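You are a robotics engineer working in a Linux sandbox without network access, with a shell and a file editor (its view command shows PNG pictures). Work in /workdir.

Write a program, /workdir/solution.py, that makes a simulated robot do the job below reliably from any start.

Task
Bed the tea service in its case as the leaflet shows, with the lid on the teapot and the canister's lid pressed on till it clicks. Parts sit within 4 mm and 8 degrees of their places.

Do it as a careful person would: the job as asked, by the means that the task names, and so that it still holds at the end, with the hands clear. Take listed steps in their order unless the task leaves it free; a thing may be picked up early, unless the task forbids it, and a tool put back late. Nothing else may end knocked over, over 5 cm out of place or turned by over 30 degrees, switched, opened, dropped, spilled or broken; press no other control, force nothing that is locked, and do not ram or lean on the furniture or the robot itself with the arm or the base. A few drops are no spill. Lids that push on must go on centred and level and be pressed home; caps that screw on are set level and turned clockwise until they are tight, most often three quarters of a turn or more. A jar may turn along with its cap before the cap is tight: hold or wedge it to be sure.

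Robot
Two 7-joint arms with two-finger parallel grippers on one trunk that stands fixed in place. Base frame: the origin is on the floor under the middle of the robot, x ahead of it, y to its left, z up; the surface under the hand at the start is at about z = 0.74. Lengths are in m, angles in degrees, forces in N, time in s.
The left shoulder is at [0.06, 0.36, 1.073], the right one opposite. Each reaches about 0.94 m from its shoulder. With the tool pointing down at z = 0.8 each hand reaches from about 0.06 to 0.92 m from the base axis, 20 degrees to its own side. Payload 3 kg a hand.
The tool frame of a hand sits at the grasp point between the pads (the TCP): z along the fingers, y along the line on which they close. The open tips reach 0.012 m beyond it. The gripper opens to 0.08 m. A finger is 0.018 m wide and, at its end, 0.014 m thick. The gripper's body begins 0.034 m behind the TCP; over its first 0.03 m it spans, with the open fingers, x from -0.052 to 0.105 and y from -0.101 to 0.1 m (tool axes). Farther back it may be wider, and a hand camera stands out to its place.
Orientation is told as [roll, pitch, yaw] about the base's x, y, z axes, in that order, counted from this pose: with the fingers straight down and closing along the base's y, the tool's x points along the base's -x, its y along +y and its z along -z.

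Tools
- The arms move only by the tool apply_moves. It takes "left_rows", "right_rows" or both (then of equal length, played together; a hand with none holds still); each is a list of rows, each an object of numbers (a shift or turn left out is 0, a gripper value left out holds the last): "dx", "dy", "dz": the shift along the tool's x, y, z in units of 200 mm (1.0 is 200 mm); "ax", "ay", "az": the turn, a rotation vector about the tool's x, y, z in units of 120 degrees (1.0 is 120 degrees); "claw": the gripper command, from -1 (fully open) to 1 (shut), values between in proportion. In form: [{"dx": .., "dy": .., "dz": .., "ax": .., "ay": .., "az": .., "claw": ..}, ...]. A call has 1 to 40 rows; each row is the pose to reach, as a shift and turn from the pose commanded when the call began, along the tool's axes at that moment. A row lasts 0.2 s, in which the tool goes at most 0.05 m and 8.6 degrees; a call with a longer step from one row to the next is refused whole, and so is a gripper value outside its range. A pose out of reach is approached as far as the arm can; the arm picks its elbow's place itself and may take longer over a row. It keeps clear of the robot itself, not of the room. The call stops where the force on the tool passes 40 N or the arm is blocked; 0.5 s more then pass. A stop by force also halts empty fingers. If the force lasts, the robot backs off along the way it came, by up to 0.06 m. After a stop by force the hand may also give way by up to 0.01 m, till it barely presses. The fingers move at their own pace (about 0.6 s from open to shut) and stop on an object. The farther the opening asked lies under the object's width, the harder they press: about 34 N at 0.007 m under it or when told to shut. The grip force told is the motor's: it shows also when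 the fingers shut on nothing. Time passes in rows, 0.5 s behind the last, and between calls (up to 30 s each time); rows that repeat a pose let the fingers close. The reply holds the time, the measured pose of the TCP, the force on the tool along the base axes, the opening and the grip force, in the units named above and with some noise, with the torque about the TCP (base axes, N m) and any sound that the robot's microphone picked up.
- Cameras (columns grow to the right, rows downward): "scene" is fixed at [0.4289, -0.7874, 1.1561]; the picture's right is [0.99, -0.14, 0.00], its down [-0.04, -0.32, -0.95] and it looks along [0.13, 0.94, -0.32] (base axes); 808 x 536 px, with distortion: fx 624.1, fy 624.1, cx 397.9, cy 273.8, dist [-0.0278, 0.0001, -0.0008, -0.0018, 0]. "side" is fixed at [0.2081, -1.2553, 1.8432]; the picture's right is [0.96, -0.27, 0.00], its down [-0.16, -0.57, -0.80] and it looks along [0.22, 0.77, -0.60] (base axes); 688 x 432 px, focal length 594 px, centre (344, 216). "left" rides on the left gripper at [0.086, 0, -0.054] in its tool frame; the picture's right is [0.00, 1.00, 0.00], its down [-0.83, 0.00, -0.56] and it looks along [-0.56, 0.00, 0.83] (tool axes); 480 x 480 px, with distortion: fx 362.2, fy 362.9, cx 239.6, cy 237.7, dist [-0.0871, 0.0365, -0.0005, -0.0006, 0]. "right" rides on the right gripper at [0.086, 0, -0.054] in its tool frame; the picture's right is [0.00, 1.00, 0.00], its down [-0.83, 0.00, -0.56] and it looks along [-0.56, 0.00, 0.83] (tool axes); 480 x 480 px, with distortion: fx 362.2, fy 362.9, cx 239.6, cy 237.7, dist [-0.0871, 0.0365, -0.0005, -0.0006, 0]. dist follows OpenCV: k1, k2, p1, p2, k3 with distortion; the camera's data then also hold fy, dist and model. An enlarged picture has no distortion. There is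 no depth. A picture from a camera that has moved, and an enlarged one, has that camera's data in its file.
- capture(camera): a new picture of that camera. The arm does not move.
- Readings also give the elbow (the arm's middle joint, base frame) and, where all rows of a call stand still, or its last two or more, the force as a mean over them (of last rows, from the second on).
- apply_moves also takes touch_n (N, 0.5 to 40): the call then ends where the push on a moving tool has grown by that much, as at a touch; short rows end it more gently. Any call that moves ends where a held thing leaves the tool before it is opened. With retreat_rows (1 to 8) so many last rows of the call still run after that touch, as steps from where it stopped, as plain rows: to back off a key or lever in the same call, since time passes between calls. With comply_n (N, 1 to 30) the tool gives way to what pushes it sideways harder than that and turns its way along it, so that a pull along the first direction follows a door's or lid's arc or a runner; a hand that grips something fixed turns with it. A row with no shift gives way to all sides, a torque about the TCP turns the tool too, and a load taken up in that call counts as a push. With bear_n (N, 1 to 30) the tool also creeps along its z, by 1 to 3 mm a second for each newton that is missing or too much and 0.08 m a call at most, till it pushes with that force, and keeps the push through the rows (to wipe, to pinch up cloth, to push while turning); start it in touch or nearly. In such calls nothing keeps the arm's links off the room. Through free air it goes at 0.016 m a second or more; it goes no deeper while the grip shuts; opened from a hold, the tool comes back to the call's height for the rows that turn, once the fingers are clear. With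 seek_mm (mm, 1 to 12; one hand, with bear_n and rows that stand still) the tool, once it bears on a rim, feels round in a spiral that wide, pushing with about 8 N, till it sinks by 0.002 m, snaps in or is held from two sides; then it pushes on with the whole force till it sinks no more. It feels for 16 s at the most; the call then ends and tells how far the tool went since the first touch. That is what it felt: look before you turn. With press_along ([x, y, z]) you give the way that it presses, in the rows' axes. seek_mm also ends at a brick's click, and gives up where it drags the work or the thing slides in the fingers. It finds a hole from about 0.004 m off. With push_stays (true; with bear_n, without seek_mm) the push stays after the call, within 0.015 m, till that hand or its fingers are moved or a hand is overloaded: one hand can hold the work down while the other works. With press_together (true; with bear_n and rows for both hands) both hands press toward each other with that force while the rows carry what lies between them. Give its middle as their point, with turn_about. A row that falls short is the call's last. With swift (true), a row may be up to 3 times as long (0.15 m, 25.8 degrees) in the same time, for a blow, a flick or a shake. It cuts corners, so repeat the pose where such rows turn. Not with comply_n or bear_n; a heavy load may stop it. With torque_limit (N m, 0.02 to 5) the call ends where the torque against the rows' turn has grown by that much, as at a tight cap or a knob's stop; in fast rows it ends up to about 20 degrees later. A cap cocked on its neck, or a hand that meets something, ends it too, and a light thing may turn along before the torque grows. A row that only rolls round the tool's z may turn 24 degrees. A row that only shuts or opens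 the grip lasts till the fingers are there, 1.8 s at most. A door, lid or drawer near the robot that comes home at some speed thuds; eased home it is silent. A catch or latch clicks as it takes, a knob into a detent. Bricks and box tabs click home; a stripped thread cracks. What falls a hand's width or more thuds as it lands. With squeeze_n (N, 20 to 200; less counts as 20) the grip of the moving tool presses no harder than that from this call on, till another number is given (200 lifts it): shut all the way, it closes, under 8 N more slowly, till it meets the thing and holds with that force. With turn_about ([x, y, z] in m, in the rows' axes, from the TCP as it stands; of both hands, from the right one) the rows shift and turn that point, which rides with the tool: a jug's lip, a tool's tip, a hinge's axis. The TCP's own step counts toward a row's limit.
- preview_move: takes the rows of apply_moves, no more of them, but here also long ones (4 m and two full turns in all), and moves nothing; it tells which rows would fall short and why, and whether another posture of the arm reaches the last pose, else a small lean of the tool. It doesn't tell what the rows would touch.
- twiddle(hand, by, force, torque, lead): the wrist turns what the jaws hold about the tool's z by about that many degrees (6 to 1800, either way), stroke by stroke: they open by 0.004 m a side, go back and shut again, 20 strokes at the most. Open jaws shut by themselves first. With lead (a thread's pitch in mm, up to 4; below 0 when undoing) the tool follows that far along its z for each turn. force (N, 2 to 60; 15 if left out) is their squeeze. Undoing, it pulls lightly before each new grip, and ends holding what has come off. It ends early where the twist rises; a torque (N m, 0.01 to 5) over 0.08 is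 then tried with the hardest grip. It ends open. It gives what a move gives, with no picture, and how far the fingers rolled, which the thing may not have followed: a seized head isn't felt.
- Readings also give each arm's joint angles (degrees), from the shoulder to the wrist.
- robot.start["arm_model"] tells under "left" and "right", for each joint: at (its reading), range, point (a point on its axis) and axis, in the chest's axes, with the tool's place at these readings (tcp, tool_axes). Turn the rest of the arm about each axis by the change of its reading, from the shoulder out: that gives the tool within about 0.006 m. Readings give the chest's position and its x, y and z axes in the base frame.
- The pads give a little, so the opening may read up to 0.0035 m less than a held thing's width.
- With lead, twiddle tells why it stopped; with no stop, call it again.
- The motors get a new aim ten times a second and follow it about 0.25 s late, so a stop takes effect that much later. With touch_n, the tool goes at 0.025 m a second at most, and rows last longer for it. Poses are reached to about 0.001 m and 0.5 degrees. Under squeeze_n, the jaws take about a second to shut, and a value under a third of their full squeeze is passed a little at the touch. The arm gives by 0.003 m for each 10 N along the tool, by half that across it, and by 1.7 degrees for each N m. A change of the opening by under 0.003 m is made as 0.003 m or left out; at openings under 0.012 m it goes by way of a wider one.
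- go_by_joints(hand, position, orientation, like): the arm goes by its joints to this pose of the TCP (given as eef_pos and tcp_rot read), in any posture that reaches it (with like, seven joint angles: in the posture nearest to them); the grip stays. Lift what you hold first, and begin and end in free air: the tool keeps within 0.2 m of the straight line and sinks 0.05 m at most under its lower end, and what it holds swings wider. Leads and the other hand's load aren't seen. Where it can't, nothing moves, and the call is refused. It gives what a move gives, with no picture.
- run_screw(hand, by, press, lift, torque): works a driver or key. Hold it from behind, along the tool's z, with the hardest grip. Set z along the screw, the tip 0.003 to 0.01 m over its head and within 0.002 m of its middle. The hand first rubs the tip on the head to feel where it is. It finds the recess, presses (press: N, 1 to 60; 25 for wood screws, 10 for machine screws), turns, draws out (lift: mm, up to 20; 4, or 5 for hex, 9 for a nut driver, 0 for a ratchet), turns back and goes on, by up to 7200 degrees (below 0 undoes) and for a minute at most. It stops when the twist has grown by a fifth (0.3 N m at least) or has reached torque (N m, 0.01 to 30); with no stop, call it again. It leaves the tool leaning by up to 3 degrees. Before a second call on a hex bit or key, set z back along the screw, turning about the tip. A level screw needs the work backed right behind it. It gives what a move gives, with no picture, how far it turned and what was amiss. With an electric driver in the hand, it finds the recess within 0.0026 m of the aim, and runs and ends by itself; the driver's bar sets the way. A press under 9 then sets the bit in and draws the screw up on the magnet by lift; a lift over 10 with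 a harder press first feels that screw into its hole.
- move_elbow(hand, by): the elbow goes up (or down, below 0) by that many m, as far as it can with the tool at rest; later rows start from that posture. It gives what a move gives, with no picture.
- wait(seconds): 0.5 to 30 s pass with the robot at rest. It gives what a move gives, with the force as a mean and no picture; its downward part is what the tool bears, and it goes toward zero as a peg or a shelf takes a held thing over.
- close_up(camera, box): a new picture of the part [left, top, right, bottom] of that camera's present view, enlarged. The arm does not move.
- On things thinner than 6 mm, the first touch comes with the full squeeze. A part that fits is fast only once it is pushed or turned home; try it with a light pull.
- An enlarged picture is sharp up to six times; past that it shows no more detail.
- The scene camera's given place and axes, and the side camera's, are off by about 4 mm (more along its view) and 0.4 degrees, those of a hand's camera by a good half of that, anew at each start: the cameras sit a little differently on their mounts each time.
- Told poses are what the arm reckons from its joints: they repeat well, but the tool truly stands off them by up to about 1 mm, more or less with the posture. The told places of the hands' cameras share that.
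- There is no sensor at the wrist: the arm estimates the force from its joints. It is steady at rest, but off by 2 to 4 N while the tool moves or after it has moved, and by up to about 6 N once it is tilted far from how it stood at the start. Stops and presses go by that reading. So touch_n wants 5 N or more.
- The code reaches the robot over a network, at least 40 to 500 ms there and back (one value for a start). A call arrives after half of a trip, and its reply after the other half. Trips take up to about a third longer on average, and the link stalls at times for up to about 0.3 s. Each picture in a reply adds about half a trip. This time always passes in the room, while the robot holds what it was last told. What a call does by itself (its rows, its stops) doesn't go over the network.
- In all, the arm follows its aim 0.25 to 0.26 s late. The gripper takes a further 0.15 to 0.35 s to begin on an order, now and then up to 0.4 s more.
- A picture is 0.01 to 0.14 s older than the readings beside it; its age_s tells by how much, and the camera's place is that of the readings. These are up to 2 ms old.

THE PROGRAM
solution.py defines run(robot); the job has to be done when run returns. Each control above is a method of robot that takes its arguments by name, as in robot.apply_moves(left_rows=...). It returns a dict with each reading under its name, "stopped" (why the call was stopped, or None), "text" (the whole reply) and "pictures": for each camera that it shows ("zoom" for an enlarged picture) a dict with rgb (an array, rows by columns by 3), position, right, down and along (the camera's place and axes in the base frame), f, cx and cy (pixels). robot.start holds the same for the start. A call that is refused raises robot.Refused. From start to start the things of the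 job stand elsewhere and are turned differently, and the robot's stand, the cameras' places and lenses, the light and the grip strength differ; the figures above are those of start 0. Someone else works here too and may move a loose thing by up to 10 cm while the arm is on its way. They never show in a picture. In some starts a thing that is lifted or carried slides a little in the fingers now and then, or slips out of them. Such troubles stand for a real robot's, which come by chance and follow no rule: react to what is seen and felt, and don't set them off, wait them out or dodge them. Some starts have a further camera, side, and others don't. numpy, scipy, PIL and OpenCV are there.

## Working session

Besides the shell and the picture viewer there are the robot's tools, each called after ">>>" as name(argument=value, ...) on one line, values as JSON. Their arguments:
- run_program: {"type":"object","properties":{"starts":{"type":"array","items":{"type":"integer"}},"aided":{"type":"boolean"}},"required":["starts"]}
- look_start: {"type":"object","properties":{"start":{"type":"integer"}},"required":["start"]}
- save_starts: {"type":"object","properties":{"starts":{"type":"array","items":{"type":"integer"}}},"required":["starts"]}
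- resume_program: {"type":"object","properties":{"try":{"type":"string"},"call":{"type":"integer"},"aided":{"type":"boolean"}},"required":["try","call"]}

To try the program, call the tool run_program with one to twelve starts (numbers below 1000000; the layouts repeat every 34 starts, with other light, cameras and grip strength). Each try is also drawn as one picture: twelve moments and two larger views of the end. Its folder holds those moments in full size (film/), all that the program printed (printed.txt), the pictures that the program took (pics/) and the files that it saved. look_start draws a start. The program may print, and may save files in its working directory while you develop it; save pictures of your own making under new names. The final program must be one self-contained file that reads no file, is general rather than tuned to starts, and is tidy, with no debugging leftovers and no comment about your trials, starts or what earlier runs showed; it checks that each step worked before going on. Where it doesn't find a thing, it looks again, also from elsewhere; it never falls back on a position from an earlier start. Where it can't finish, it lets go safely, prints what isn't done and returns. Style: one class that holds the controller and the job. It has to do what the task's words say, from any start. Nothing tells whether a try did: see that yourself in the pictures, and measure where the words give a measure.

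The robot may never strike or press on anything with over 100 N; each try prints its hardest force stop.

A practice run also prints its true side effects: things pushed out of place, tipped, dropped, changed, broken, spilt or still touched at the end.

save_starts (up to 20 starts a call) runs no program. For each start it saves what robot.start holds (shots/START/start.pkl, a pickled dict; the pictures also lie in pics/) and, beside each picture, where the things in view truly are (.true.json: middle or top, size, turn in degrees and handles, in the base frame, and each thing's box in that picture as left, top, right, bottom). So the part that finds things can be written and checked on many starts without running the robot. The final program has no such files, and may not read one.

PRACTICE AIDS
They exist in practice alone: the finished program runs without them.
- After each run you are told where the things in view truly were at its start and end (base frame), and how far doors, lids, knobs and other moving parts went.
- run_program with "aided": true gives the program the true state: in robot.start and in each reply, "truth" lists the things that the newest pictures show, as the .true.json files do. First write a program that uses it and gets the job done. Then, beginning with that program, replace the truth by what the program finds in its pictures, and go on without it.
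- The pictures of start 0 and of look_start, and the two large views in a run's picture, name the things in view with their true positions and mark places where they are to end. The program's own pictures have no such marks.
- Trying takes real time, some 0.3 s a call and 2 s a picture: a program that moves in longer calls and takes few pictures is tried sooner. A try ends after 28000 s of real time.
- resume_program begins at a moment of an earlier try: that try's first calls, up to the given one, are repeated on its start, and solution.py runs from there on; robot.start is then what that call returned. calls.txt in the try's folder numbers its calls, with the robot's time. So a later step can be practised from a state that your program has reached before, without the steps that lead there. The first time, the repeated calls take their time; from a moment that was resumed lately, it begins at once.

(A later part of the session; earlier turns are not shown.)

```bash
cd /workdir; cat src/20_vision.py src/30_finding.py
```

```text
# ---------------------------------------------------------------- pictures

def table_colour(pictures):
    """The table's colour for one camera: the commonest tint of its wide pictures."""
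    pixels = np.vstack([cv2.blur(p["rgb"], (5, 5))[:320:4, ::4].reshape(-1, 3)
                        for p in pictures]) + 4.0
    tints = np.log(pixels[:, [0, 2]] / pixels[:, [1]])
    near = np.abs(tints - (0.07, -0.14)).max(axis=1) < 0.25
    for limit in (0.06, 0.03):
        near = np.abs(tints - np.median(tints[near], axis=0)).max(axis=1) < limit
    red, blue = np.exp(np.median(tints[near], axis=0))
    return np.array([red, 1.0, blue], np.float32)


def make_view(picture, white, mount=np.eye(4)):
    """A picture balanced on the table's colour; mount corrects the camera's told pose."""
    u, _, v = np.linalg.svd(np.c_[picture["right"], picture["down"], picture["along"]])
    told = pose(picture["position"], u @ v)
    rgb = cv2.GaussianBlur((picture["rgb"].astype(np.float32) + 4) / white, (0, 0), 0.7)
    return Record(rgb=rgb, told=told, camera=told @ mount,
                  focal=np.array([picture["f"], picture.get("fy", picture["f"])]),
                  middle=np.array([picture["cx"], picture["cy"]]),
                  dist=np.array(picture.get("dist", np.zeros(5)), float),
                  hidden=np.zeros(rgb.shape[:2], np.uint8))


def project(view, points, camera=None):
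    local = place(inverse(view.camera if camera is None else camera), points)
    x, y = (np.clip(local[..., i] / np.maximum(local[..., 2], MM), -2, 2) for i in (0, 1))
    k1, k2, p1, p2, k3 = view.dist
    r = x * x + y * y
    gain = 1 + r * (k1 + r * (k2 + r * k3))
    bent = (x * gain + 2 * p1 * x * y + p2 * (r + 2 * x * x),
            y * gain + 2 * p2 * x * y + p1 * (r + 2 * y * y))
    return np.stack(bent, axis=-1) * view.focal + view.middle


def point_at(view, pixel, z):
    """Where the ray through a pixel meets the height z."""
    plain = ((np.array(pixel, float) - view.middle) / view.focal).reshape(1, 1, 2)
    ray = view.camera[:3, :3] @ np.r_[cv2.undistortPoints(plain, np.eye(3), view.dist)[0, 0], 1]
    return view.camera[:3, 3] + ray * (z - view.camera[2, 3]) / min(ray[2], -0.05)


def scale_at(view, point):
    """Pixels to a metre at this point."""
    return view.focal[0] / max(place(inverse(view.camera), point)[2], 0.03)


def sample(image, pixels):
    pixels = pixels.astype(np.float32)
    return cv2.remap(image, pixels[..., 0], pixels[..., 1], cv2.INTER_LINEAR,
                     borderMode=cv2.BORDER_REPLICATE)


def shows(view, pixels):
    """Which of these pixels are in the picture and not hidden."""
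    size = np.array(view.hidden.shape[::-1])
    index = np.clip(np.round(pixels), 0, size - 1).astype(int)
    inside = ((pixels >= 3) & (pixels <= size - 4)).all(axis=-1)
    return inside & (view.hidden[index[..., 1], index[..., 0]] == 0)


def silhouette(view, solids, margin=0):
    mask = np.zeros_like(view.hidden)
    for points in solids:
        hull = cv2.convexHull(np.round(project(view, points)).astype(np.int32))
        cv2.fillConvexPoly(mask, hull, 1)
    return cv2.dilate(mask, np.ones((2 * margin + 1,) * 2, np.uint8))


def without(view, solids):
    """The same view with these bodies masked out."""
    return Record(**{**vars(view), "hidden": view.hidden | silhouette(view, solids, 3)})


def solids_of(kind, at):
    """The convex bodies that make up a part."""
    bodies = [kind.solid] + [(middle[:, None] + block(*[(-4, 4)] * 3)).reshape(-1, 3)
                             for middle, _ in kind.tubes]
    return [place(at, body) for body in bodies]


def colours(view):
    """Masks of the colours that the things are told apart by."""
    if not hasattr(view, "colours"):
        log = np.log(cv2.GaussianBlur(view.rgb, (0, 0), 1.0))
        red, blue = log[..., 0] - log[..., 1], log[..., 2] - log[..., 1]
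        reddish = red + 0.3 * blue > 0.16
        level = cv2.dilate(log[..., 1], np.ones((3, 3), np.uint8))
        yellow = (blue < -0.2) & ~reddish
        bright = np.percentile(level[yellow], 70) - 0.45 if yellow.any() else 0
        view.colours = {"red": reddish, "green": (red < -0.11) & (blue < 0.1), "yellow": yellow,
                        "white": (blue > 0.04) & (blue < 0.25) & (red > -0.14) & (red < 0.02),
                        "gold": blue < -0.4,
                        "foam": yellow & (blue < -0.45) & (log[..., 1] > bright)}
    return view.colours


# ---------------------------------------------------------------- fitting shapes to edges

def outline_edges(view, kind, at):
    """Edge points along the silhouette of a part, in the part's frame."""
    pixels = project(view, place(at, kind.solid)).astype(np.float32)
    corners = cv2.convexHull(pixels, returnPoints=False)[:, 0]
    corners = np.r_[corners, corners[0]]
    run = np.r_[0, np.cumsum(np.linalg.norm(np.diff(pixels[corners], axis=0), axis=1))]
    spots = (np.arange(48) + 0.5) / 48 * run[-1]
    points, ahead, behind = (
        np.c_[tuple(np.interp(spots + step, run, c) for c in kind.solid[corners].T)]
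        for step in (0, run[-1] / 200, -run[-1] / 200))
    eye = place(inverse(at), view.camera[:3, 3])
    along = unit(ahead - behind)
    outward = unit(np.cross(along, eye - points))
    outward *= np.sign(np.sum(outward * (points - kind.solid.mean(axis=0)), axis=1))[:, None]
    found = [edge(points / MM, outward, along, kind.outline, eye - points)[points[:, 2] < kind.belly]]
    for (middle, radius), side in itertools.product(kind.tubes, (-1, 1)):
        along = unit(np.gradient(middle, axis=0))
        outward = side * unit(np.cross(along, eye - middle))
        points = middle + outward * radius[:, None]
        free = [cv2.pointPolygonTest(pixels[corners], tuple(map(float, p)), True) < -1.5
                for p in project(view, place(at, points))]
        found.append(edge(points / MM, outward, along, kind.outline, eye - points)[free])
    return np.vstack(found)


def edges_in_view(view, kind, at):
    """The edge points that should show: their pixels, normals and contrasts."""
    edges = kind.edges
    if kind.outline is not None:
        edges = np.vstack([edges, outline_edges(view, kind, at)])
    points, outward, along, contrast, facing = np.split(edges, 5, axis=1)
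    sight = unit(place(inverse(at), view.camera[:3, 3]) - points)
    pixels, beside, ahead = project(view, place(at, [points, points + outward * 0.1 * MM,
                                                     points + along * 0.1 * MM]))
    normal = unit((ahead - pixels)[:, ::-1] * (1, -1))
    normal *= np.sign(np.sum(normal * (beside - pixels), axis=1))[:, None]
    faced = np.sum(sight * unit(facing), axis=1) > 0.15
    keep = faced & shows(view, pixels)
    return Record(points=points[keep], pixels=pixels[keep], normal=normal[keep],
                  contrast=contrast[keep], share=keep.sum() / max(faced.sum(), 1))


def contrast_of(change, edges):
    """How much of the contrast that each edge point expects lies in these changes of colour."""
    either = 0.7 * np.linalg.norm(change - 0.4 * change.mean(axis=2, keepdims=True), axis=2)
    return np.where(edges.contrast.any(axis=1)[:, None],
                    np.einsum("psc,pc->ps", change, edges.contrast), either)


def seek_edges(view, edges, span):
    """How far along its normal each edge point really lies, and how strong it is there."""
    steps = np.arange(-round(span) - 2, round(span) + 2.1, 0.5)
    tangent = edges.normal[:, None, ::-1] * (1, -1)
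    pixels = edges.pixels[:, None] + steps[:, None] * edges.normal[:, None]
    rgb = sum(sample(view.rgb, pixels + side * tangent) for side in (-1, 0, 1))
    slope = contrast_of((rgb[:, 4:] - rgb[:, :-4]) / rgb.mean(axis=(1, 2))[:, None, None], edges)
    steps = steps[2:-2]
    peak = (slope[:, 1:-1] >= slope[:, 2:]) & (slope[:, 1:-1] >= slope[:, :-2])
    liking = peak * slope[:, 1:-1] / (1 + (steps[1:-1] / span) ** 2)
    best, rows = liking.argmax(axis=1) + 1, np.arange(len(slope))
    before, strength, after = (slope[rows, best + i] for i in (-1, 0, 1))
    between = 0.25 * (after - before) / np.maximum(2 * strength - before - after, 1e-6)
    return steps[best] + np.clip(between, -0.5, 0.5), strength * (liking.max(axis=1) > 0)


def nudged(at, change, axes, pivot):
    """A pose shifted (mm) and turned (degrees) along the given axes about a point."""
    about = pose(pivot + axes @ change[:3] * MM, turn(axes @ change[3:]))
    return about @ shifted(at, -pivot)


def fit(view, kind, guess, spread, span=4 * MM, axes=np.eye(3)):
    """Fits a shape to the picture. spread tells how far the guess may be off in each of
    its six freedoms; quality is the share of the shape's edges that are then met."""
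    pivot = place(guess, kind.grip * UP)
    scale = scale_at(view, pivot)
    change, at = np.zeros(6), guess
    fine = max(0.5 * MM * scale, 1.0)
    for reach in np.r_[np.geomspace(max(span * scale, 2 * fine), 2 * fine, 5), 2 * fine]:
        edges = edges_in_view(view, kind, at)
        if len(edges.points) < 12:
            return Record(pose=guess, quality=0.0, share=0.0)
        offset, strength = seek_edges(view, edges, reach)
        trust = np.clip(strength / 0.08, 0, 1) * (strength > 0.02)
        moved = project(view, [place(nudged(guess, change + 0.01 * step, axes, pivot), edges.points)
                               for step in np.eye(6)])
        slopes = np.sum((moved - edges.pixels) * edges.normal, axis=2).T / 0.01
        miss, noise = offset, max(reach / 3, 0.5 * fine)
        for loosely in (3, 1.5, 1, 1):
            weight = trust / (1 + (miss / (noise * loosely)) ** 2) ** 2 / (3 * noise) ** 2
            stiff = 1 / np.square(spread)
            step = np.linalg.solve(slopes.T * weight @ slopes + np.diag(stiff),
                                   slopes.T @ (weight * offset) - stiff * change)
            miss = offset - slopes @ step
        change = change + step
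        at = nudged(guess, change, axes, pivot)
    met = trust * (np.abs(miss) < fine)
    good = met > 0.5
    return Record(pose=at, quality=float(met.mean()), share=edges.share, points=edges.points[good],
                  normal=edges.normal[good],
                  pixels=(edges.pixels + offset[:, None] * edges.normal)[good])


def slide(view, kind, guess, reach):
    """Slides a shape over the picture, level and within reach, to where it fits best."""
    edges = edges_in_view(view, kind, guess)
    if len(edges.points) < 12:
        return -1.0, guess
    top = place(guess, kind.solid.mean(axis=0))
    scale = scale_at(view, top)
    step = max(1.2 * MM * scale, 1.0)
    line_up = np.arange(-round(reach * scale / step), round(reach * scale / step) + 1) * step
    shifts = np.array(list(itertools.product(line_up, line_up)))
    outer, inner = (sample(view.rgb, (edges.pixels + side * step * edges.normal)[:, None] + shifts)
                    for side in (1.2, -1.2))
    change = contrast_of((outer - inner) / (outer + inner).mean(axis=2, keepdims=True), edges)
    scores = np.clip(change / 0.08, -1, 1).mean(axis=0)
    found = point_at(view, project(view, top) + shifts[scores.argmax()], top[2])
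    return float(scores.max()), shifted(guess, found - top)



# ---------------------------------------------------------------- finding things

CELL = 4 * MM
MAP = np.mgrid[0.15:1.25:CELL, -0.65:0.75:CELL].transpose(1, 2, 0)


def top_map(views, colour, z):
    """The plane at height z from above: 1 where the colour shows, -1 where not, 0 if unseen."""
    total, seen = 0, 0
    for view in views:
        pixels = project(view, np.dstack([MAP, np.full(MAP.shape[:2], z)]))
        shown = shows(view, pixels)
        total = total + shown * (2 * sample(np.float32(colours(view)[colour]), pixels) - 1)
        seen = seen + shown
    return np.float32(total / np.maximum(seen, 1))


def search(views, kind, yaws):
    """Where on the table a large thing's pattern of colour fits best, and how well (to 1)."""
    maps = {z: top_map(views, kind.colour, TABLE + z) for z in set(kind.marks[:, 2])}
    weights = np.where(kind.marked, 0.5 / kind.marked.sum(), -0.5 / (~kind.marked).sum())
    half = math.ceil(np.linalg.norm(kind.marks[:, :2], axis=1).max() / CELL)
    found = []
    for yaw in yaws:
        cells = np.round(place(upright(0, 0, 0, yaw), kind.marks)[:, :2] / CELL).astype(int) + half
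        scores = 0
        for z, plane in maps.items():
            kernel, level = np.zeros((2 * half + 1,) * 2, np.float32), kind.marks[:, 2] == z
            np.add.at(kernel, tuple(cells[level].T), weights[level])
            scores = scores + cv2.filter2D(plane, -1, kernel, borderType=cv2.BORDER_CONSTANT)
        best = np.unravel_index(scores.argmax(), scores.shape)
        found.append((float(scores[best]), upright(*MAP[best], TABLE, yaw)))
    return max(found, key=lambda pair: pair[0])


def fit_standing(view, kind, guess, reach, yaws=(0,)):
    """Fits a part that stands within reach of a guess, turned from it by one of these yaws."""
    slid = [slide(view, kind, guess @ upright(0, 0, 0, yaw), reach) for yaw in yaws]
    guess = max(slid, key=lambda pair: pair[0])[1]
    spread = (5, 5, 1.0, 0.5, 0.5, 8 if kind.period else 0.01)
    ways = [guess, guess @ upright(0, 0, 0, 180)] if kind.period == 360 else [guess]
    fits = sorted((fit(view, kind, way, spread, 3 * MM) for way in ways), key=lambda f: -f.quality)
    found = fits[0]
    found.lead = found.quality - fits[-1].quality
    middle = place(found.pose, kind.height * UP)
    x, y, _ = point_at(view, project(view, middle), guess[2, 3] + kind.height)
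    found.pose = upright(x, y, guess[2, 3], yaw_of(found.pose))
    return found


def likeness(view, kind, found):
    """How well a fitted part shows, by its edges and by its colour (to 1)."""
    inside = (silhouette(view, [place(found.pose, kind.solid)]) > 0) & (view.hidden == 0)
    coloured = (colours(view)[kind.colour] & inside).sum() / max(inside.sum(), 1)
    return found.quality * min(1, coloured / kind.tint) ** 2 * min(1, found.share / 0.8) ** 2


def spot_parts(view, names, z=TABLE):
    """The parts that stand at height z in this view, each with how well it fits."""
    parts = []
    for name in names:
        kind = SHAPES[name]
        mask = np.uint8(colours(view)[kind.colour] & (view.hidden == 0))
        mask = cv2.morphologyEx(mask, cv2.MORPH_CLOSE, np.ones((5, 5), np.uint8))
        count, blobs, stats, middles = cv2.connectedComponentsWithStats(mask)
        for blob in range(1, count):
            x, y, height = point_at(view, middles[blob], z + 0.6 * kind.height)
            size = math.sqrt(stats[blob, cv2.CC_STAT_AREA]) / scale_at(view, (x, y, height))
            if not (12 * MM < size < 80 * MM and 0.15 < x < 1.05):
                continue
            yaws = range(0, min(kind.period, 180) or 1, 10)
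            found = fit_standing(view, kind, upright(x, y, z), 22 * MM, yaws)
            explained = silhouette(view, solids_of(kind, found.pose), 2)[blobs == blob].mean()
            parts.append(Record(name=name, kind=kind, pose=found.pose,
                                score=likeness(view, kind, found) * explained))
    return parts


def fit_mount(sightings, case):
    """The camera's true place on its hand, and the case's, from fits in several views."""
    def poses(values):
        return (pose(values[:3] * MM, turn(values[3:6])),
                case @ upright(values[6] * MM, values[7] * MM, 0, values[8]))

    def misses(values):
        mount, at = poses(values)
        return np.concatenate([values[:6] / (3, 3, 3, 0.3, 0.3, 0.3)] + [
            np.sum((project(view, place(at, found.points), view.told @ mount) - found.pixels)
                   * found.normal, axis=1) * math.sqrt(30 / len(found.points))
            for view, found in sightings])

    values = least_squares(misses, np.zeros(9), diff_step=None, method="lm").x
    return *poses(values), float(np.sqrt(np.sum(misses(values)[6:] ** 2) / 30 / len(sightings)))
```

```bash
cd /workdir; cat src/40_hands.py; cat tools/build.sh tools/hook.py
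```

```text
# ---------------------------------------------------------------- the arms and hands

SIDES = {"left": 1, "right": -1}
DOWN = np.diag([-1.0, 1.0, -1.0])
EYE = np.array([86, 0, -54]) * MM
SIGHT = np.array([-0.5623, 0, 0.827])
TIP = 12.2 * MM
OPEN = 0.08


def fingers(tool, opening):
    """The convex bodies that make up the two fingers."""
    bodies = []
    for side in (-1, 1):
        y = side * opening / 2 / MM
        bodies += [block((-9.5, 9.5), (y, y + side * 15), (-9, 12.2)),
                   np.vstack([block((-10, 10), (y + side * 6, y + side * 15), (-6,)),
                              block((-11, 11), (y + side * 11, y + side * 28), (-30, -45))])]
    return [place(tool, body) for body in bodies]


def hand_points(opening):
    """Points on those faces of a hand that may meet things, in the tool's frame."""
    y = opening / 2 / MM
    half = np.vstack([block((-9, 0, 9), (y, y + 7, y + 14), (12.2,)),
                      block((-10, 0, 10), (y + 15,), (-6,)), block((-11, 0, 11), (y + 28,), (-30,)),
                      block((-20, 0, 20), range(0, 101, 10), (-34,)),
                      block((-32, 32), range(0, 101, 20), (-60,)),
                      block((-52,), (0, 20), (-60, -110)), block((98,), (0, 13), (-46,)),
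                      block((78,), (0, 13), (-58,)), block((114,), (0, 13), (-66,)),
                      circle(55, -130, 12) * MM, circle(55, -210, 12) * MM])
    return np.vstack([half, half * (1, -1, 1)])


def tool_at(position, yaw, roll=0.0, pitch=0.0):
    """A tool pose whose camera looks along yaw; a pitch above 0 raises the camera."""
    return pose(position, turn(yaw * UP) @ turn((roll, pitch, 0)) @ DOWN)


def looking_at(point, distance, yaw, pitch):
    tool = tool_at(point, yaw, 0, pitch)
    return shifted(tool, -tool[:3, :3] @ (EYE + SIGHT * distance))


def shoulder(hand):
    return np.array([0.06, 0.36 * SIDES[hand], 1.073])


def to_polar(hand, tool):
    """Radius and bearing from the shoulder, height, the wrist's twist, roll and pitch."""
    x, y, _ = tool[:3, 3] - shoulder(hand)
    bearing, axes = math.degrees(math.atan2(y, x)), tool[:3, :3] @ DOWN
    yaw = yaw_of(axes)
    roll, pitch, _ = Rotation.from_matrix(turn(-yaw * UP) @ axes).as_rotvec(degrees=True)
    twist = wrap(yaw - bearing + 45 * SIDES[hand])
    return np.array([math.hypot(x, y), bearing, tool[2, 3], twist, roll, pitch])


def from_polar(hand, values):
    radius, bearing, z, twist, roll, pitch = values
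    x, y, _ = shoulder(hand) + turn(bearing * UP)[:, 0] * radius
    return tool_at((x, y, z), twist + bearing - 45 * SIDES[hand], roll, pitch)


def stretch(hand, tool):
    """The distance from the shoulder to the wrist."""
    back = -tool[:3, 2]
    flange = tool[:3, 3] + 0.207 * back - shoulder(hand)
    return float(np.linalg.norm(flange - 0.088 * unit(flange - back * (flange @ back))))


def reaches(hand, tool):
    return 0.225 < stretch(hand, tool) < 0.711 and abs(to_polar(hand, tool)[3]) < 150


def straight(start, end, step):
    """Poses along a straight line, no farther apart than a step or than 8 degrees."""
    shift = end[:3, 3] - start[:3, 3]
    rotation = Rotation.from_matrix(end[:3, :3] @ start[:3, :3].T).as_rotvec(degrees=True)
    count = math.ceil(max(np.linalg.norm(shift) / step, np.linalg.norm(rotation) / 8, 1))
    return [pose(start[:3, 3] + shift * share, turn(rotation * share) @ start[:3, :3])
            for share in np.arange(1, count + 1) / count]


def swing(hand, start, end, step):
    """Poses along an arc about the shoulder, between two polar poses."""
    coarse = [from_polar(hand, values) for values in np.linspace(start, end, 9)]
    rows = max(max(np.linalg.norm(b[:3, 3] - a[:3, 3]) / step, angle_between(a, b) / 8)
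               for a, b in zip(coarse, coarse[1:]))
    return [from_polar(hand, values)
            for values in np.linspace(start, end, math.ceil(8 * rows) + 1)[1:]]


def as_row(step):
    """A row of apply_moves from a pose in the tool's frame."""
    values = np.r_[step[:3, 3] / 0.2, Rotation.from_matrix(step[:3, :3]).as_rotvec(degrees=True) / 120]
    return dict(zip(("dx", "dy", "dz", "ax", "ay", "az"), values.tolist()))


def grips_of(kind):
    """The ways to hold a part: the tool's pose in the part's frame, and its lean."""
    leans = [(0, pitch) for pitch in (0, 10, 20, 30, -8, -16)]
    if kind.period:
        leans += [(roll, pitch) for roll in (-14, -7, 7, 14) for pitch in (0, 15, 30)]
    for heading, (roll, pitch) in itertools.product(kind.headings, leans):
        grip = tool_at(kind.grip * UP, heading, roll, pitch)
        dip = -place(grip, block((-9, 9), (0,), (TIP / MM,)))[:, 2].min() + kind.grip - TIP
        yield shifted(grip, dip * UP), math.hypot(roll, pitch)
#!/bin/bash
cd /workdir; cat src/*.py > solution.py; if [ "$1" = dev ]; then cat tools/hook.py >> solution.py; fi; python -c "import solution" && wc -l solution.py


# ======== development hook
import pickle, time, traceback
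LOG = []
_view_no = [0]
def _fmt(m): return f"{np.round(m[:3,3]*1000,1).tolist()} y{yaw_of(m):.1f} t{tilt_of(m):.1f}"
def _kname(kind):
    return next((n for n, k in SHAPES.items() if k is kind), 'case')
def _wrap(name, show):
    old = getattr(TeaPacker, name)
    def new(self, *a, **k):
        LOG.append(('enter', name, [x for x in a if isinstance(x, (str, int, float))]))
        r = old(self, *a, **k)
        try: t = show(self, r, *a, **k)
        except Exception as e: t = 'LOGERR ' + repr(e)
        if t is not None: print(f"{self.reading['t']:.0f} {name}: {t}")
        return r
    setattr(TeaPacker, name, new)
_TN = {'teapot': 'clay teapot', 'teapot lid': 'clay teapot lid', 'pitcher': 'celadon pitcher', 'canister': 'sealed tea canister', 'canister lid': 'tea canister lid', 'scoop': 'bamboo scoop', 'white cup': 'tasting cup', 'green cup': 'tasting cup', 'case': 'tea service case'}
_truth = [[]]
def _err(kind, at):
    T = [t for t in _truth[0] if t['name'] == _TN[_kname(kind)]]
    if not T: return ''
    c = place(at, [0, 0, T[0]['size'][2] / 2]); t = min(T, key=lambda t: np.linalg.norm(c - t['centre']))
    return f" ERR{np.round((c - t['centre'])*1000,1).tolist()} tt{t['tilt']}" + (f" dy{wrap(yaw_of(at)-t['yaw']):.0f}" if kind.period else '')
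_fit = fit
_fits = []
def fit(view, kind, guess, spread, *a, **k):
    r = _fit(view, kind, guess, spread, *a, **k)
    _fits.append((kind, r, guess))
    LOG.append(('fit', getattr(view, 'no', -1), _kname(kind), guess, r.pose, r.quality, tuple(spread)))
    return r
def _last(n=1):
    k, r, g = max(_fits[-n:], key=lambda f: f[1].quality)
    return f"{_kname(k)} q{r.quality:.2f} sh{r.share:.2f} d{np.round((r.pose-g)[:3,3]*1000,1).tolist()} t{tilt_of(r.pose):.1f}" + _err(k, r.pose)
def _look(self, hand, wide=False, _old=TeaPacker.look):
    cap = self.robot.capture
    class Tap:
        def __getattr__(s, n): return getattr(rob, n)
        def capture(s, **k):
            r = cap(**k); box.append(r); return r
    rob, box = self.robot, []
    self.robot = Tap()
    try: v = _old(self, hand, wide)
    finally: self.robot = rob
    _truth[0] = box[0].get('truth', [])
    v.no = _view_no[0]; _view_no[0] += 1
    p = dict(box[0]['pictures'][hand]); p['rgb'] = cv2.imencode('.png', p['rgb'])[1]
    LOG.append(('look', v.no, hand, p, self.white[hand], self.mount[hand], self.tool(hand), self.opening(hand), _truth[0], self.reading['t']))
    return v
TeaPacker.look = _look
def _play(self, r, hand, path, opening=None, **k):
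    R = self.reading
    extra = [l for l in R['text'].split('\n') if l and not l.startswith(('left_', 'right_', 'chest', 't:', 'left joints', 'right joints', 'stopped: None'))]
    LOG.append(('play', hand, path[-1] if path else None, self.tool(hand), k, {x: y for x, y in R.items() if x not in ('pictures', 'arm_model')}))
    if not r or any('heard' in l for l in extra):
        return f"{hand} ok={r} miss{np.round((self.tool(hand)-path[-1])[:3,3]*1000,1).tolist()} F{R[hand+'_wrist_force']} w{self.opening(hand)} {k} {' '.join(extra)[:260]}"
_wrap('play', _play)
_wrap('take_stock', lambda s, r, v: f"{r} views{len(v)} case {s.case is not None and _fmt(s.case)} leaflet {s.leaflet is not None and _fmt(s.leaflet)} " + ' '.join(f"{p.name}:{p.score:.2f}" for p in s.loose) + f" missing {s.missing()}")
_wrap('calibrate', lambda s, r, h: f"{h} {np.round(s.mount[h][:3,3]*1000,1).tolist()} {np.round(Rotation.from_matrix(s.mount[h][:3,:3]).as_rotvec(degrees=True),2).tolist()} case {_fmt(s.case)} q{[round(f[1].quality,2) for f in _fits[-3:]]}")
_wrap('follow_part', lambda s, r, h, p, *a: f"#{_view_no[0]-1} {r} " + _last(2 if p.kind.period == 360 else 1) + (f" both{[round(f[1].quality,2) for f in _fits[-2:]]}" if p.kind.period == 360 else ''))
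_wrap('follow_held', lambda s, r, *a: f"#{_view_no[0]-1} {r} " + _last(1) + f" q0 {_fits[-2][1].quality:.2f}{_err(s.held.kind, s.tool(a[0]) @ s.held.pose)} in hand {np.round(s.held.pose[:3,3]*1000,1).tolist()}")
_wrap('follow_case', lambda s, r, *a: f"#{_view_no[0]-1} {r} " + _last())
_wrap('follow_bedded', lambda s, r, v, step: f"#{_view_no[0]-1} {r} " + _last())
_wrap('plan', lambda s, r, p, step: f"== step {step} {p.name} at {_fmt(p.pose)} -> " + (f"{r.hand} cost {r.cost:.1f} polar {np.round(to_polar(r.hand, p.pose @ r.grip),2).tolist()} spot {r.spot is not None and _fmt(r.spot)}" if r else 'None'))
_wrap('lose', lambda s, r, *a: f"missing {s.missing()}")
def run(robot):
    job = TeaPacker(robot)
    import io, contextlib
    out = io.StringIO()
    try:
        with contextlib.redirect_stdout(out):
            try: job.run()
            except Exception: traceback.print_exc(file=out)
    finally:
        open('log.txt', 'w').write(out.getvalue())
        pickle.dump(LOG, open('log.pkl', 'wb'))
        print('\n'.join(l[:200] for l in out.getvalue().split('\n') if any(k in l for k in ('Stopped', 'Error', 'lose:', 'Not done', 'one.'))))
```

```bash
cd /workdir; cat src/50_job.py | head -n 420
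```

```text
# ---------------------------------------------------------------- the job

CARRY = 85 * MM
TOUCH = 7.0
LOOKOUTS = [("left", 0.5, 0.33), ("left", 0.8, 0.3), ("right", 0.8, -0.15), ("right", 0.5, -0.2),
            ("right", 0.45, 0.0), ("right", 0.75, -0.4), ("left", 0.8, 0.05), ("left", 0.7, 0.55),
            ("left", 0.4, 0.5), ("right", 0.4, -0.4)]


class TeaPacker:
    """Drives the two arms and beds the tea service with them."""

    def __init__(self, robot):
        self.robot = robot
        self.reading = robot.start
        self.aim = {hand: self.tool(hand) for hand in SIDES}
        self.mount = {hand: np.eye(4) for hand in SIDES}
        self.wide = {hand: [robot.start["pictures"][hand]] for hand in SIDES}
        self.white = {}
        self.case = self.leaflet = self.held = None
        self.loose = []
        self.bedded = {}
        self.clicked = False

    # ------------------------------------------------------------ moving

    def tool(self, hand):
        axes = Rotation.from_euler("xyz", self.reading[hand + "_tcp_rot"], degrees=True)
        return pose(self.reading[hand + "_eef_pos"], axes.as_matrix() @ DOWN)

    def opening(self, hand):
        return self.reading[hand + "_gripper_width"]

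    def play(self, hand, path, opening=None, **limits):
        """Moves along these poses; False where the arm was stopped or fell short."""
        claw = {} if opening is None else {"claw": 1 - 2 * min(opening / OPEN, 1)}
        while path:
            start = self.aim[hand]
            count = 40 if all(angle_between(start, p) < 165 for p in path[:40]) else 20
            piece, path = path[:count], path[count:]
            rows = [{**as_row(inverse(start) @ p), **claw} for p in piece]
            self.reading = self.robot.apply_moves(**{hand + "_rows": rows}, **limits)
            tool, self.aim[hand] = self.tool(hand), piece[-1]
            self.clicked |= "snap" in self.reading["text"]
            if self.reading["stopped"] or np.linalg.norm((tool - piece[-1])[:3, 3]) > 5 * MM:
                self.aim[hand] = tool
                return False
        return True

    def move(self, hand, goal, step=0.04, **limits):
        return self.play(hand, straight(self.aim[hand], goal, step), **limits)

    def set_fingers(self, hand, opening):
        self.play(hand, [self.aim[hand]], opening)

    def rise(self, hand, z):
        height = z - self.aim[hand][2, 3]
        return height < 2 * MM or self.move(hand, shifted(self.aim[hand], height * UP), 0.025)

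    def travel(self, hand, goal, opening=None):
        """Swings the hand to a pose in free air, drawing it in on the way if that is needed."""
        for other in set(SIDES) - {hand}:
            self.park(other)
        return self.swing_to(hand, goal, opening)

    def swing_to(self, hand, goal, opening=None):
        start, end = to_polar(hand, self.aim[hand]), to_polar(hand, goal)
        routes = []
        for limit in (1.0, 0.7, 0.55):
            near = [np.r_[min(values[0], limit), values[1:]] for values in (start, end)]
            stops = [start, *near, end]
            path = [p for a, b in zip(stops, stops[1:]) for p in swing(hand, a, b, 0.04)]
            margin = min((min(self.leaflet_gap(place(p, hand_points(OPEN))) - 15 * MM,
                              0.714 - stretch(hand, p), 0) for p in path[1:-1]), default=0)
            routes.append((margin, path))
        return self.play(hand, max(routes, key=lambda route: route[0])[1], opening)

    def park(self, hand):
        rest = from_polar(hand, (0.42, 42 * SIDES[hand], 1.03, 0, 0, 0))
        if apart(self.aim[hand], rest) > 0.02:
            self.rise(hand, TABLE + 0.16)
            self.swing_to(hand, rest)

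    # ------------------------------------------------------------ looking

    def look(self, hand, wide=False):
        picture = self.robot.capture(camera=hand)["pictures"][hand]
        if wide:
            self.wide[hand].append(picture)
            self.white[hand] = table_colour(self.wide[hand])
        view = make_view(picture, self.white[hand], self.mount[hand])
        return without(view, fingers(self.tool(hand), self.opening(hand)))

    def bedded_parts(self):
        return [Record(kind=SHAPES[STEPS[step][0]], pose=self.case @ at)
                for step, at in self.bedded.items()]

    def bodies(self, parts):
        return [body for part in parts for body in solids_of(part.kind, part.pose)]

    def missing(self):
        """The names of the parts that are neither bedded nor known to stand somewhere."""
        names = [name for step, (name, _, _) in enumerate(STEPS) if step not in self.bedded]
        for part in self.loose:
            names.remove(part.name)
        return names

    def forget(self, part):
        self.loose = [other for other in self.loose if other is not part]

    def survey(self):
        """Looks over the table from above until everything is found."""
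        views = []
        for hand, x, y in LOOKOUTS:
            self.rise(hand, TABLE + 0.16)
            self.travel(hand, looking_at((x, y, TABLE), 0.46, 0, 25 if x < 0.6 else 15), OPEN)
            views.append(self.look(hand, wide=True))
            if len(views) >= 4 and self.take_stock(views):
                return
        raise RuntimeError("not found: " + ", ".join(self.missing() if self.case is not None
                                                     else ["the case"]))

    def take_stock(self, views):
        score, case = search(views, CASE, range(0, 360, 3))
        if score < 0.45:
            return False
        self.case = case
        views = [without(view, [place(case, CASE.solid)] + self.bodies(self.bedded_parts()))
                 for view in views]
        score, leaflet = search(views, LEAFLET, range(-135, -44, 3))
        if score > 0.25:
            self.leaflet = leaflet
            views = [without(view, [place(leaflet, LEAFLET.solid)]) for view in views]
        self.loose = []
        self.note_parts(views)
        return not self.missing()

    def note_parts(self, views):
        """Adds the missing parts that these views show to the loose ones."""
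        names = set(self.missing())
        spotted = [part for view in views for part in spot_parts(view, names)]
        for part in sorted(spotted, key=lambda part: -part.score):
            free = all(apart(part.pose, other.pose) > 32 * MM for other in self.loose)
            if part.score > 0.45 and free and part.name in self.missing():
                self.loose.append(part)

    def calibrate(self, hand):
        """Learns how the camera sits on the hand, from the case as seen from three sides."""
        options = [looking_at(place(self.case, (x, 0, FOAM * MM)), distance, yaw, 0)
                   for x in (-0.06, 0, 0.06) for distance in (0.23, 0.3) for yaw in range(0, 360, 15)]
        options = [tool for tool in options if reaches(hand, tool)
                   and self.leaflet_gap(place(tool, hand_points(OPEN))) > 0.03]
        if not options:
            return
        options.sort(key=lambda tool: to_polar(hand, tool)[3])
        sightings = []
        for share in (0.15, 0.5, 0.85):
            self.travel(hand, options[int(share * len(options))], OPEN)
            view = without(self.look(hand), self.bodies(self.loose))
            found = self.fit_case(view, (6, 6, 4, 0.5, 0.5, 3), 10 * MM)
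            if found.quality > 0.6:
                sightings.append((view, found))
        if sightings:
            mount, case, miss = fit_mount(sightings, self.case)
            if miss < 2:
                self.mount[hand], self.case = mount, case

    def fit_case(self, view, spread, reach):
        _, guess = slide(view, CASE, self.case, reach)
        return fit(view, CASE, guess, spread, 4 * MM)

    def follow_case(self, view):
        """Measures the case again; False if it is not where it was."""
        view = without(view, self.bodies(self.bedded_parts() + self.loose))
        found = fit(view, CASE, self.case, (2, 2, 0.3, 0.1, 0.1, 0.5), 3 * MM)
        if found.quality > 0.5:
            self.case = upright(*found.pose[:2, 3], TABLE, yaw_of(found.pose))
        return found.quality > 0.5

    def follow_part(self, hand, part, reach):
        """Measures a loose part again; False if it is not where it was."""
        view = self.look(hand)
        found = fit_standing(view, part.kind, part.pose, reach)
        if likeness(view, part.kind, found) < 0.35:
            return False
        part.pose = found.pose
        return True

    def follow_held(self, hand, view):
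        """Measures how the held part sits in the fingers; False if it can't be made out."""
        tool, kind = self.tool(hand), self.held.kind
        guess, axes, yaw = tool @ self.held.pose, tool[:3, :3], 1 if kind.period else 0.01
        found = fit(view, kind, guess, (1, 0.3, 0.3, 0.1, 0.1, yaw), 2 * MM, axes)
        slid = fit(view, kind, guess, (4, 0.5, 4, 0.5, 6, 3 * yaw), 6 * MM, axes)
        if slid.quality > found.quality + 0.12:
            found = slid
        if found.quality > 0.45:
            self.held.pose = inverse(tool) @ found.pose
        return found.quality > 0.45

    # ------------------------------------------------------------ planning

    def leaflet_gap(self, points):
        if self.leaflet is None:
            return 1.0
        x, y, z = place(inverse(self.leaflet), points).T
        return np.max([np.abs(x) - 0.21, z - 0.265, 0.5 * z - 0.866 * y], axis=0).min()

    def case_gap(self, points):
        x, y, z = place(inverse(self.case), points).T
        return np.max([np.abs(x) - 0.145, np.abs(y) - 0.09, z - WALL * MM], axis=0).min()

    def columns(self, but=None):
        """Upright cylinders (x, y, radius, top) that cover the parts."""
        rows = [np.array([(0.0, 0.0, 0.0, 0.0)])]
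        for part in self.loose + self.bedded_parts():
            if part is not but:
                x, y, radius, top = part.kind.columns.T
                middles = place(part.pose, np.c_[x, y, top])
                rows.append(np.c_[middles[:, :2], radius, middles[:, 2]])
        return np.vstack(rows)

    @staticmethod
    def column_gap(points, columns):
        level = np.linalg.norm(points[:, None, :2] - columns[:, :2], axis=2) - columns[:, 2]
        return np.maximum(level, points[:, None, 2] - columns[:, 3]).min()

    def cost(self, hand, tool, kind, opening, columns, in_case):
        """How awkward it is to hold a part with the tool here; infinite if it can't be done."""
        if not (reaches(hand, tool) and 0.225 < stretch(hand, shifted(tool, CARRY * UP)) < 0.711):
            return math.inf
        points = place(tool, hand_points(opening))
        gap = min(self.column_gap(points, columns), self.leaflet_gap(points) - 8 * MM,
                  1.0 if in_case else self.case_gap(points))
        if gap < 1.5 * MM or points[:, 2].min() < TABLE + 0.5 * MM:
            return math.inf
        eye, middle = place(tool, [EYE, (0, 0, kind.grip * 0.7)])
        in_sight = self.column_gap(np.linspace(eye, middle, 8)[:-2], columns)
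        return (8 * MM / gap + 2 * (in_sight < 0) + 30 * max(points[:, 0].max() - 0.97, 0)
                + (to_polar(hand, tool)[3] / 150) ** 2 + 40 * max(stretch(hand, tool) - 0.69, 0))

    def seat(self, step):
        """Where the foot of a step's part belongs."""
        _, spot, host = STEPS[step]
        x, y, z = np.array(spot) * MM
        if host:
            x, y = self.bedded[step - 1][:2, 3]
        return self.case @ upright(x, y, z)

    def best_turn(self, hand, kind, grip, spot, yaws, columns, in_case):
        """The cost and the yaw at which a part held in this grip is best set down at a spot."""
        opening = kind.width + (7 if in_case else 18) * MM
        return min((self.cost(hand, spot @ upright(0, 0, 0, yaw) @ grip, kind, opening, columns,
                              in_case), yaw) for yaw in yaws)

    def seat_turn(self, hand, kind, grip, step):
        columns = self.columns()
        seat = self.seat(step)
        columns = columns[np.linalg.norm(columns[:, :2] - seat[:2, 3], axis=1) > 10 * MM]
        return self.best_turn(hand, kind, grip, seat, range(0, 360, kind.period or 15), columns, True)

    def pick_options(self, part, upright_only=False):
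        columns, kind = self.columns(but=part), part.kind
        options = [Record(hand=hand, grip=grip, lean=lean, cost=lean / 8 + self.cost(
            hand, part.pose @ grip, kind, kind.width + 18 * MM, columns, False))
            for grip, lean in grips_of(kind) if not (upright_only and lean) for hand in SIDES]
        return sorted((o for o in options if o.cost < math.inf), key=lambda o: o.cost)

    def direct_plan(self, part, step):
        """The best upright grip that takes a part straight to its seat, or None."""
        plans = []
        for hand in SIDES:
            options = [o for o in self.pick_options(part, True) if o.hand == hand]
            for option in options if part.kind.period else options[:1]:
                cost, _ = self.seat_turn(hand, part.kind, option.grip, step)
                plans.append(Record(hand=hand, grip=option.grip, cost=option.cost + cost, spot=None))
        return min((p for p in plans if p.cost < math.inf), key=lambda p: p.cost, default=None)

    def free_spot(self, hand, part, grip, step):
        """A place on the table that this grip reaches and from which the part goes to its seat."""
        columns, kind = self.columns(but=part), part.kind
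        here = self.aim[hand] if part is self.held else part.pose
        spots = []
        for x, y in itertools.product(np.arange(0.3, 0.76, 0.03), np.arange(-0.42, 0.52, 0.03)):
            foot = np.array([(x, y, TABLE)])
            room = min(self.column_gap(foot, columns), self.case_gap(foot), self.leaflet_gap(foot))
            if room > 45 * MM + np.abs(kind.columns[:, :2]).max():
                spot = upright(x, y, TABLE)
                spots.append((apart(spot, here) + apart(spot, self.seat(step))
                              - 4 * min(room, 0.11), spot))
        for _, spot in sorted(spots, key=lambda pair: pair[0]):
            turns = sorted((self.best_turn(hand, kind, grip, spot, [yaw], columns, False)
                            for yaw in range(0, 360, 30)))
            for cost, yaw in turns[:4 if kind.period else 1]:
                moved = Record(kind=kind, pose=spot @ upright(0, 0, 0, yaw))
                if cost < 3 and self.direct_plan(moved, step):
                    return moved.pose
        return None

    def plan(self, part, step):
        """Which hand takes the part how, and where it is set down first if it has to be."""
        plan = self.direct_plan(part, step)
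        if plan:
            return plan
        for option in self.pick_options(part)[:6]:
            spot = self.free_spot(option.hand, part, option.grip, step)
            if spot is not None:
                return Record(hand=option.hand, grip=option.grip, cost=option.cost + 10, spot=spot)
        return None

    # ------------------------------------------------------------ handling

    def pick(self, part, hand, grip):
        """Grips a part and lifts it; False if it was not there or did not come along."""
        kind, planned = part.kind, part.pose
        self.travel(hand, shifted(planned @ grip, CARRY * UP), kind.width + 18 * MM)
        if not self.follow_part(hand, part, 20 * MM):
            return self.lose(hand, part)
        if apart(part.pose, planned) > 12 * MM or angle_between(part.pose, planned) > 12:
            return False
        self.move(hand, shifted(part.pose @ grip, (CARRY - 10 * MM) * UP))
        for _ in range(3):
            goal = part.pose @ grip
            if not (self.move(hand, goal, 4.5 * MM, touch_n=TOUCH)
                    and self.follow_part(hand, part, 5 * MM)):
                return self.lose(hand, part)
            if apart(part.pose @ grip, goal) < 1.5 * MM:
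                break
        self.set_fingers(hand, 0)
        if abs(self.opening(hand) - kind.width) > 5 * MM:
            self.set_fingers(hand, kind.width + 18 * MM)
            return self.lose(hand, part)
        self.forget(part)
        inside = inverse(self.tool(hand)) @ part.pose
        off_middle = place(inside, (kind.grip - 7 * MM) * UP)[1]
        self.held = Record(name=part.name, kind=kind, pose=shifted(inside, (0, -off_middle, 0)))
        self.rise(hand, self.aim[hand][2, 3] + CARRY)
        return self.holding(hand)

    def holding(self, hand):
        """Whether the part is still in the fingers; if not, it is looked for."""
        if self.opening(hand) > 0.5 * self.held.kind.width:
            return True
        self.held = None
        return self.lose(hand, None)

    def lose(self, hand, part):
        """Forgets where a part was, and looks round for it from above."""
        self.forget(part)
        self.rise(hand, TABLE + 0.16)
        x, y, _ = self.aim[hand][:3, 3]
        bearing = to_polar(hand, self.aim[hand])[1]
        self.travel(hand, looking_at((x, y, TABLE), 0.4, bearing, 20 if x < 0.7 else 10), OPEN)
        view = self.look(hand)
        self.note_parts([without(view, [place(self.case, CASE.solid)]
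                                 + self.bodies(self.bedded_parts()))])
        return False

    def tool_for(self, at):
        """The tool's pose that puts the held part at this pose."""
        return at @ inverse(self.held.pose)

    def let_go(self, hand, room):
        part, self.held = self.held, None
        part.pose = self.tool(hand) @ part.pose
        self.set_fingers(hand, part.kind.width + room)
        self.rise(hand, TABLE + CARRY + part.kind.grip)
        return part

    def set_down(self, hand, spot):
        """Stands the held part on the table."""
        self.travel(hand, self.tool_for(shifted(spot, CARRY * UP)))
        if self.holding(hand):
            self.follow_held(hand, self.look(hand))
            self.move(hand, self.tool_for(shifted(spot, 10 * MM * UP)), 0.02)
            self.move(hand, self.tool_for(shifted(spot, -MM * UP)), 2 * MM, touch_n=TOUCH)
        if self.held and self.holding(hand):
            part = self.let_go(hand, 18 * MM)
            part.pose = spot
            self.loose.append(part)

    def insert(self, hand, step):
        """Lowers the held part into its seat, lets go and checks that it sits there."""
        name, _, host = STEPS[step]
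        kind = self.held.kind
        _, yaw = self.seat_turn(hand, kind, inverse(self.held.pose), step)

        def above(height):
            seat = self.seat(step) @ upright(0, 0, 0, yaw)
            return self.tool_for(shifted(seat, height * UP))

        depth = self.seat(step)[2, 3] - TABLE
        mouth = self.seat(step - 1)[2, 3] + SHAPES[host].height if host else TABLE + FOAM * MM
        near = mouth + 8 * MM - TABLE - depth
        self.travel(hand, above(CARRY - depth))
        if not self.holding(hand):
            return
        self.measure(hand, step)
        self.clicked = False
        for _ in range(4):
            self.move(hand, above(near), 4.5 * MM, touch_n=TOUCH)
            if not self.holding(hand):
                return
            before = above(near)
            self.measure(hand, step)
            if np.linalg.norm((above(near) - before)[:3, 3]) > 2 * MM:
                continue
            self.move(hand, above(near - 4 * MM))
            self.move(hand, above(-1.5 * MM), 2 * MM, touch_n=TOUCH)
            if self.tool(hand)[2, 3] - above(0)[2, 3] < 3.5 * MM:
                break
            self.rise(hand, above(near)[2, 3])
        part = self.let_go(hand, 7 * MM)
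        self.bedded[step] = inverse(self.case) @ part.pose
        self.check(hand, step)
        if name == "canister lid" and not self.clicked:
            self.press_lid(hand, step)
```

```bash
cd /workdir; cat src/50_job.py | tail -n +421
```

```text
    def press_lid(self, hand, step):
        """Presses the middle of the lid with the shut fingers until it clicks."""
        top = place(self.seat(step), (SHAPES["canister lid"].height + TIP) * UP)
        tool = tool_at(top, yaw_of(self.aim[hand][:3, :3] @ DOWN))
        self.set_fingers(hand, 0)
        for force in (18, 32):
            self.move(hand, shifted(tool, 6 * MM * UP))
            if not self.clicked:
                self.move(hand, shifted(tool, -12 * MM * UP), 1.2 * MM, touch_n=force)
        self.rise(hand, TABLE + CARRY + 30 * MM)

    def measure(self, hand, step):
        """Measures the held part and its seat in one picture."""
        view = self.look(hand)
        held = self.follow_held(hand, view)
        view = without(view, solids_of(self.held.kind, self.tool(hand) @ self.held.pose))
        seen = self.follow_case(view)
        if STEPS[step][2]:
            self.follow_bedded(view, step - 1)
        return held and seen

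    def follow_bedded(self, view, step):
        """Measures a bedded part again; False if it does not sit as it should."""
        kind, seat = SHAPES[STEPS[step][0]], self.seat(step)
        guess = upright(*seat[:3, 3], yaw_of(self.case @ self.bedded[step]))
        found = fit(view, kind, guess, (1.5, 1.5, 1.5, 2, 2, 4 if kind.period else 0.01), 3 * MM)
        if found.quality > 0.45:
            self.bedded[step] = inverse(self.case) @ found.pose
        return found.quality > 0.45

    def check(self, hand, step):
        view = self.look(hand)
        self.follow_case(view)
        return self.follow_bedded(view, step)

    # ------------------------------------------------------------ the whole job

    def advance(self, step):
        """Takes a step's part once: to its seat, or to where a hand can take it there."""
        name = STEPS[step][0]
        if not any(part.name == name for part in self.loose):
            self.survey()
        plans = [(self.plan(part, step), part) for part in self.loose if part.name == name]
        plans = [pair for pair in plans if pair[0]]
        if not plans:
            raise RuntimeError(f"no hand can take the {name}")
        plan, part = min(plans, key=lambda pair: pair[0].cost)
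        if self.pick(part, plan.hand, plan.grip):
            if plan.spot is None:
                self.insert(plan.hand, step)
            else:
                self.set_down(plan.hand, plan.spot)

    def run(self):
        try:
            self.survey()
            for hand in reversed(SIDES):
                self.calibrate(hand)
            for step in range(len(STEPS)):
                for _ in range(8):
                    if step not in self.bedded:
                        self.advance(step)
        except (RuntimeError, self.robot.Refused) as trouble:
            print("Stopped:", trouble)
        for hand in SIDES:
            self.park(hand)


def run(robot):
    TeaPacker(robot).run()
```

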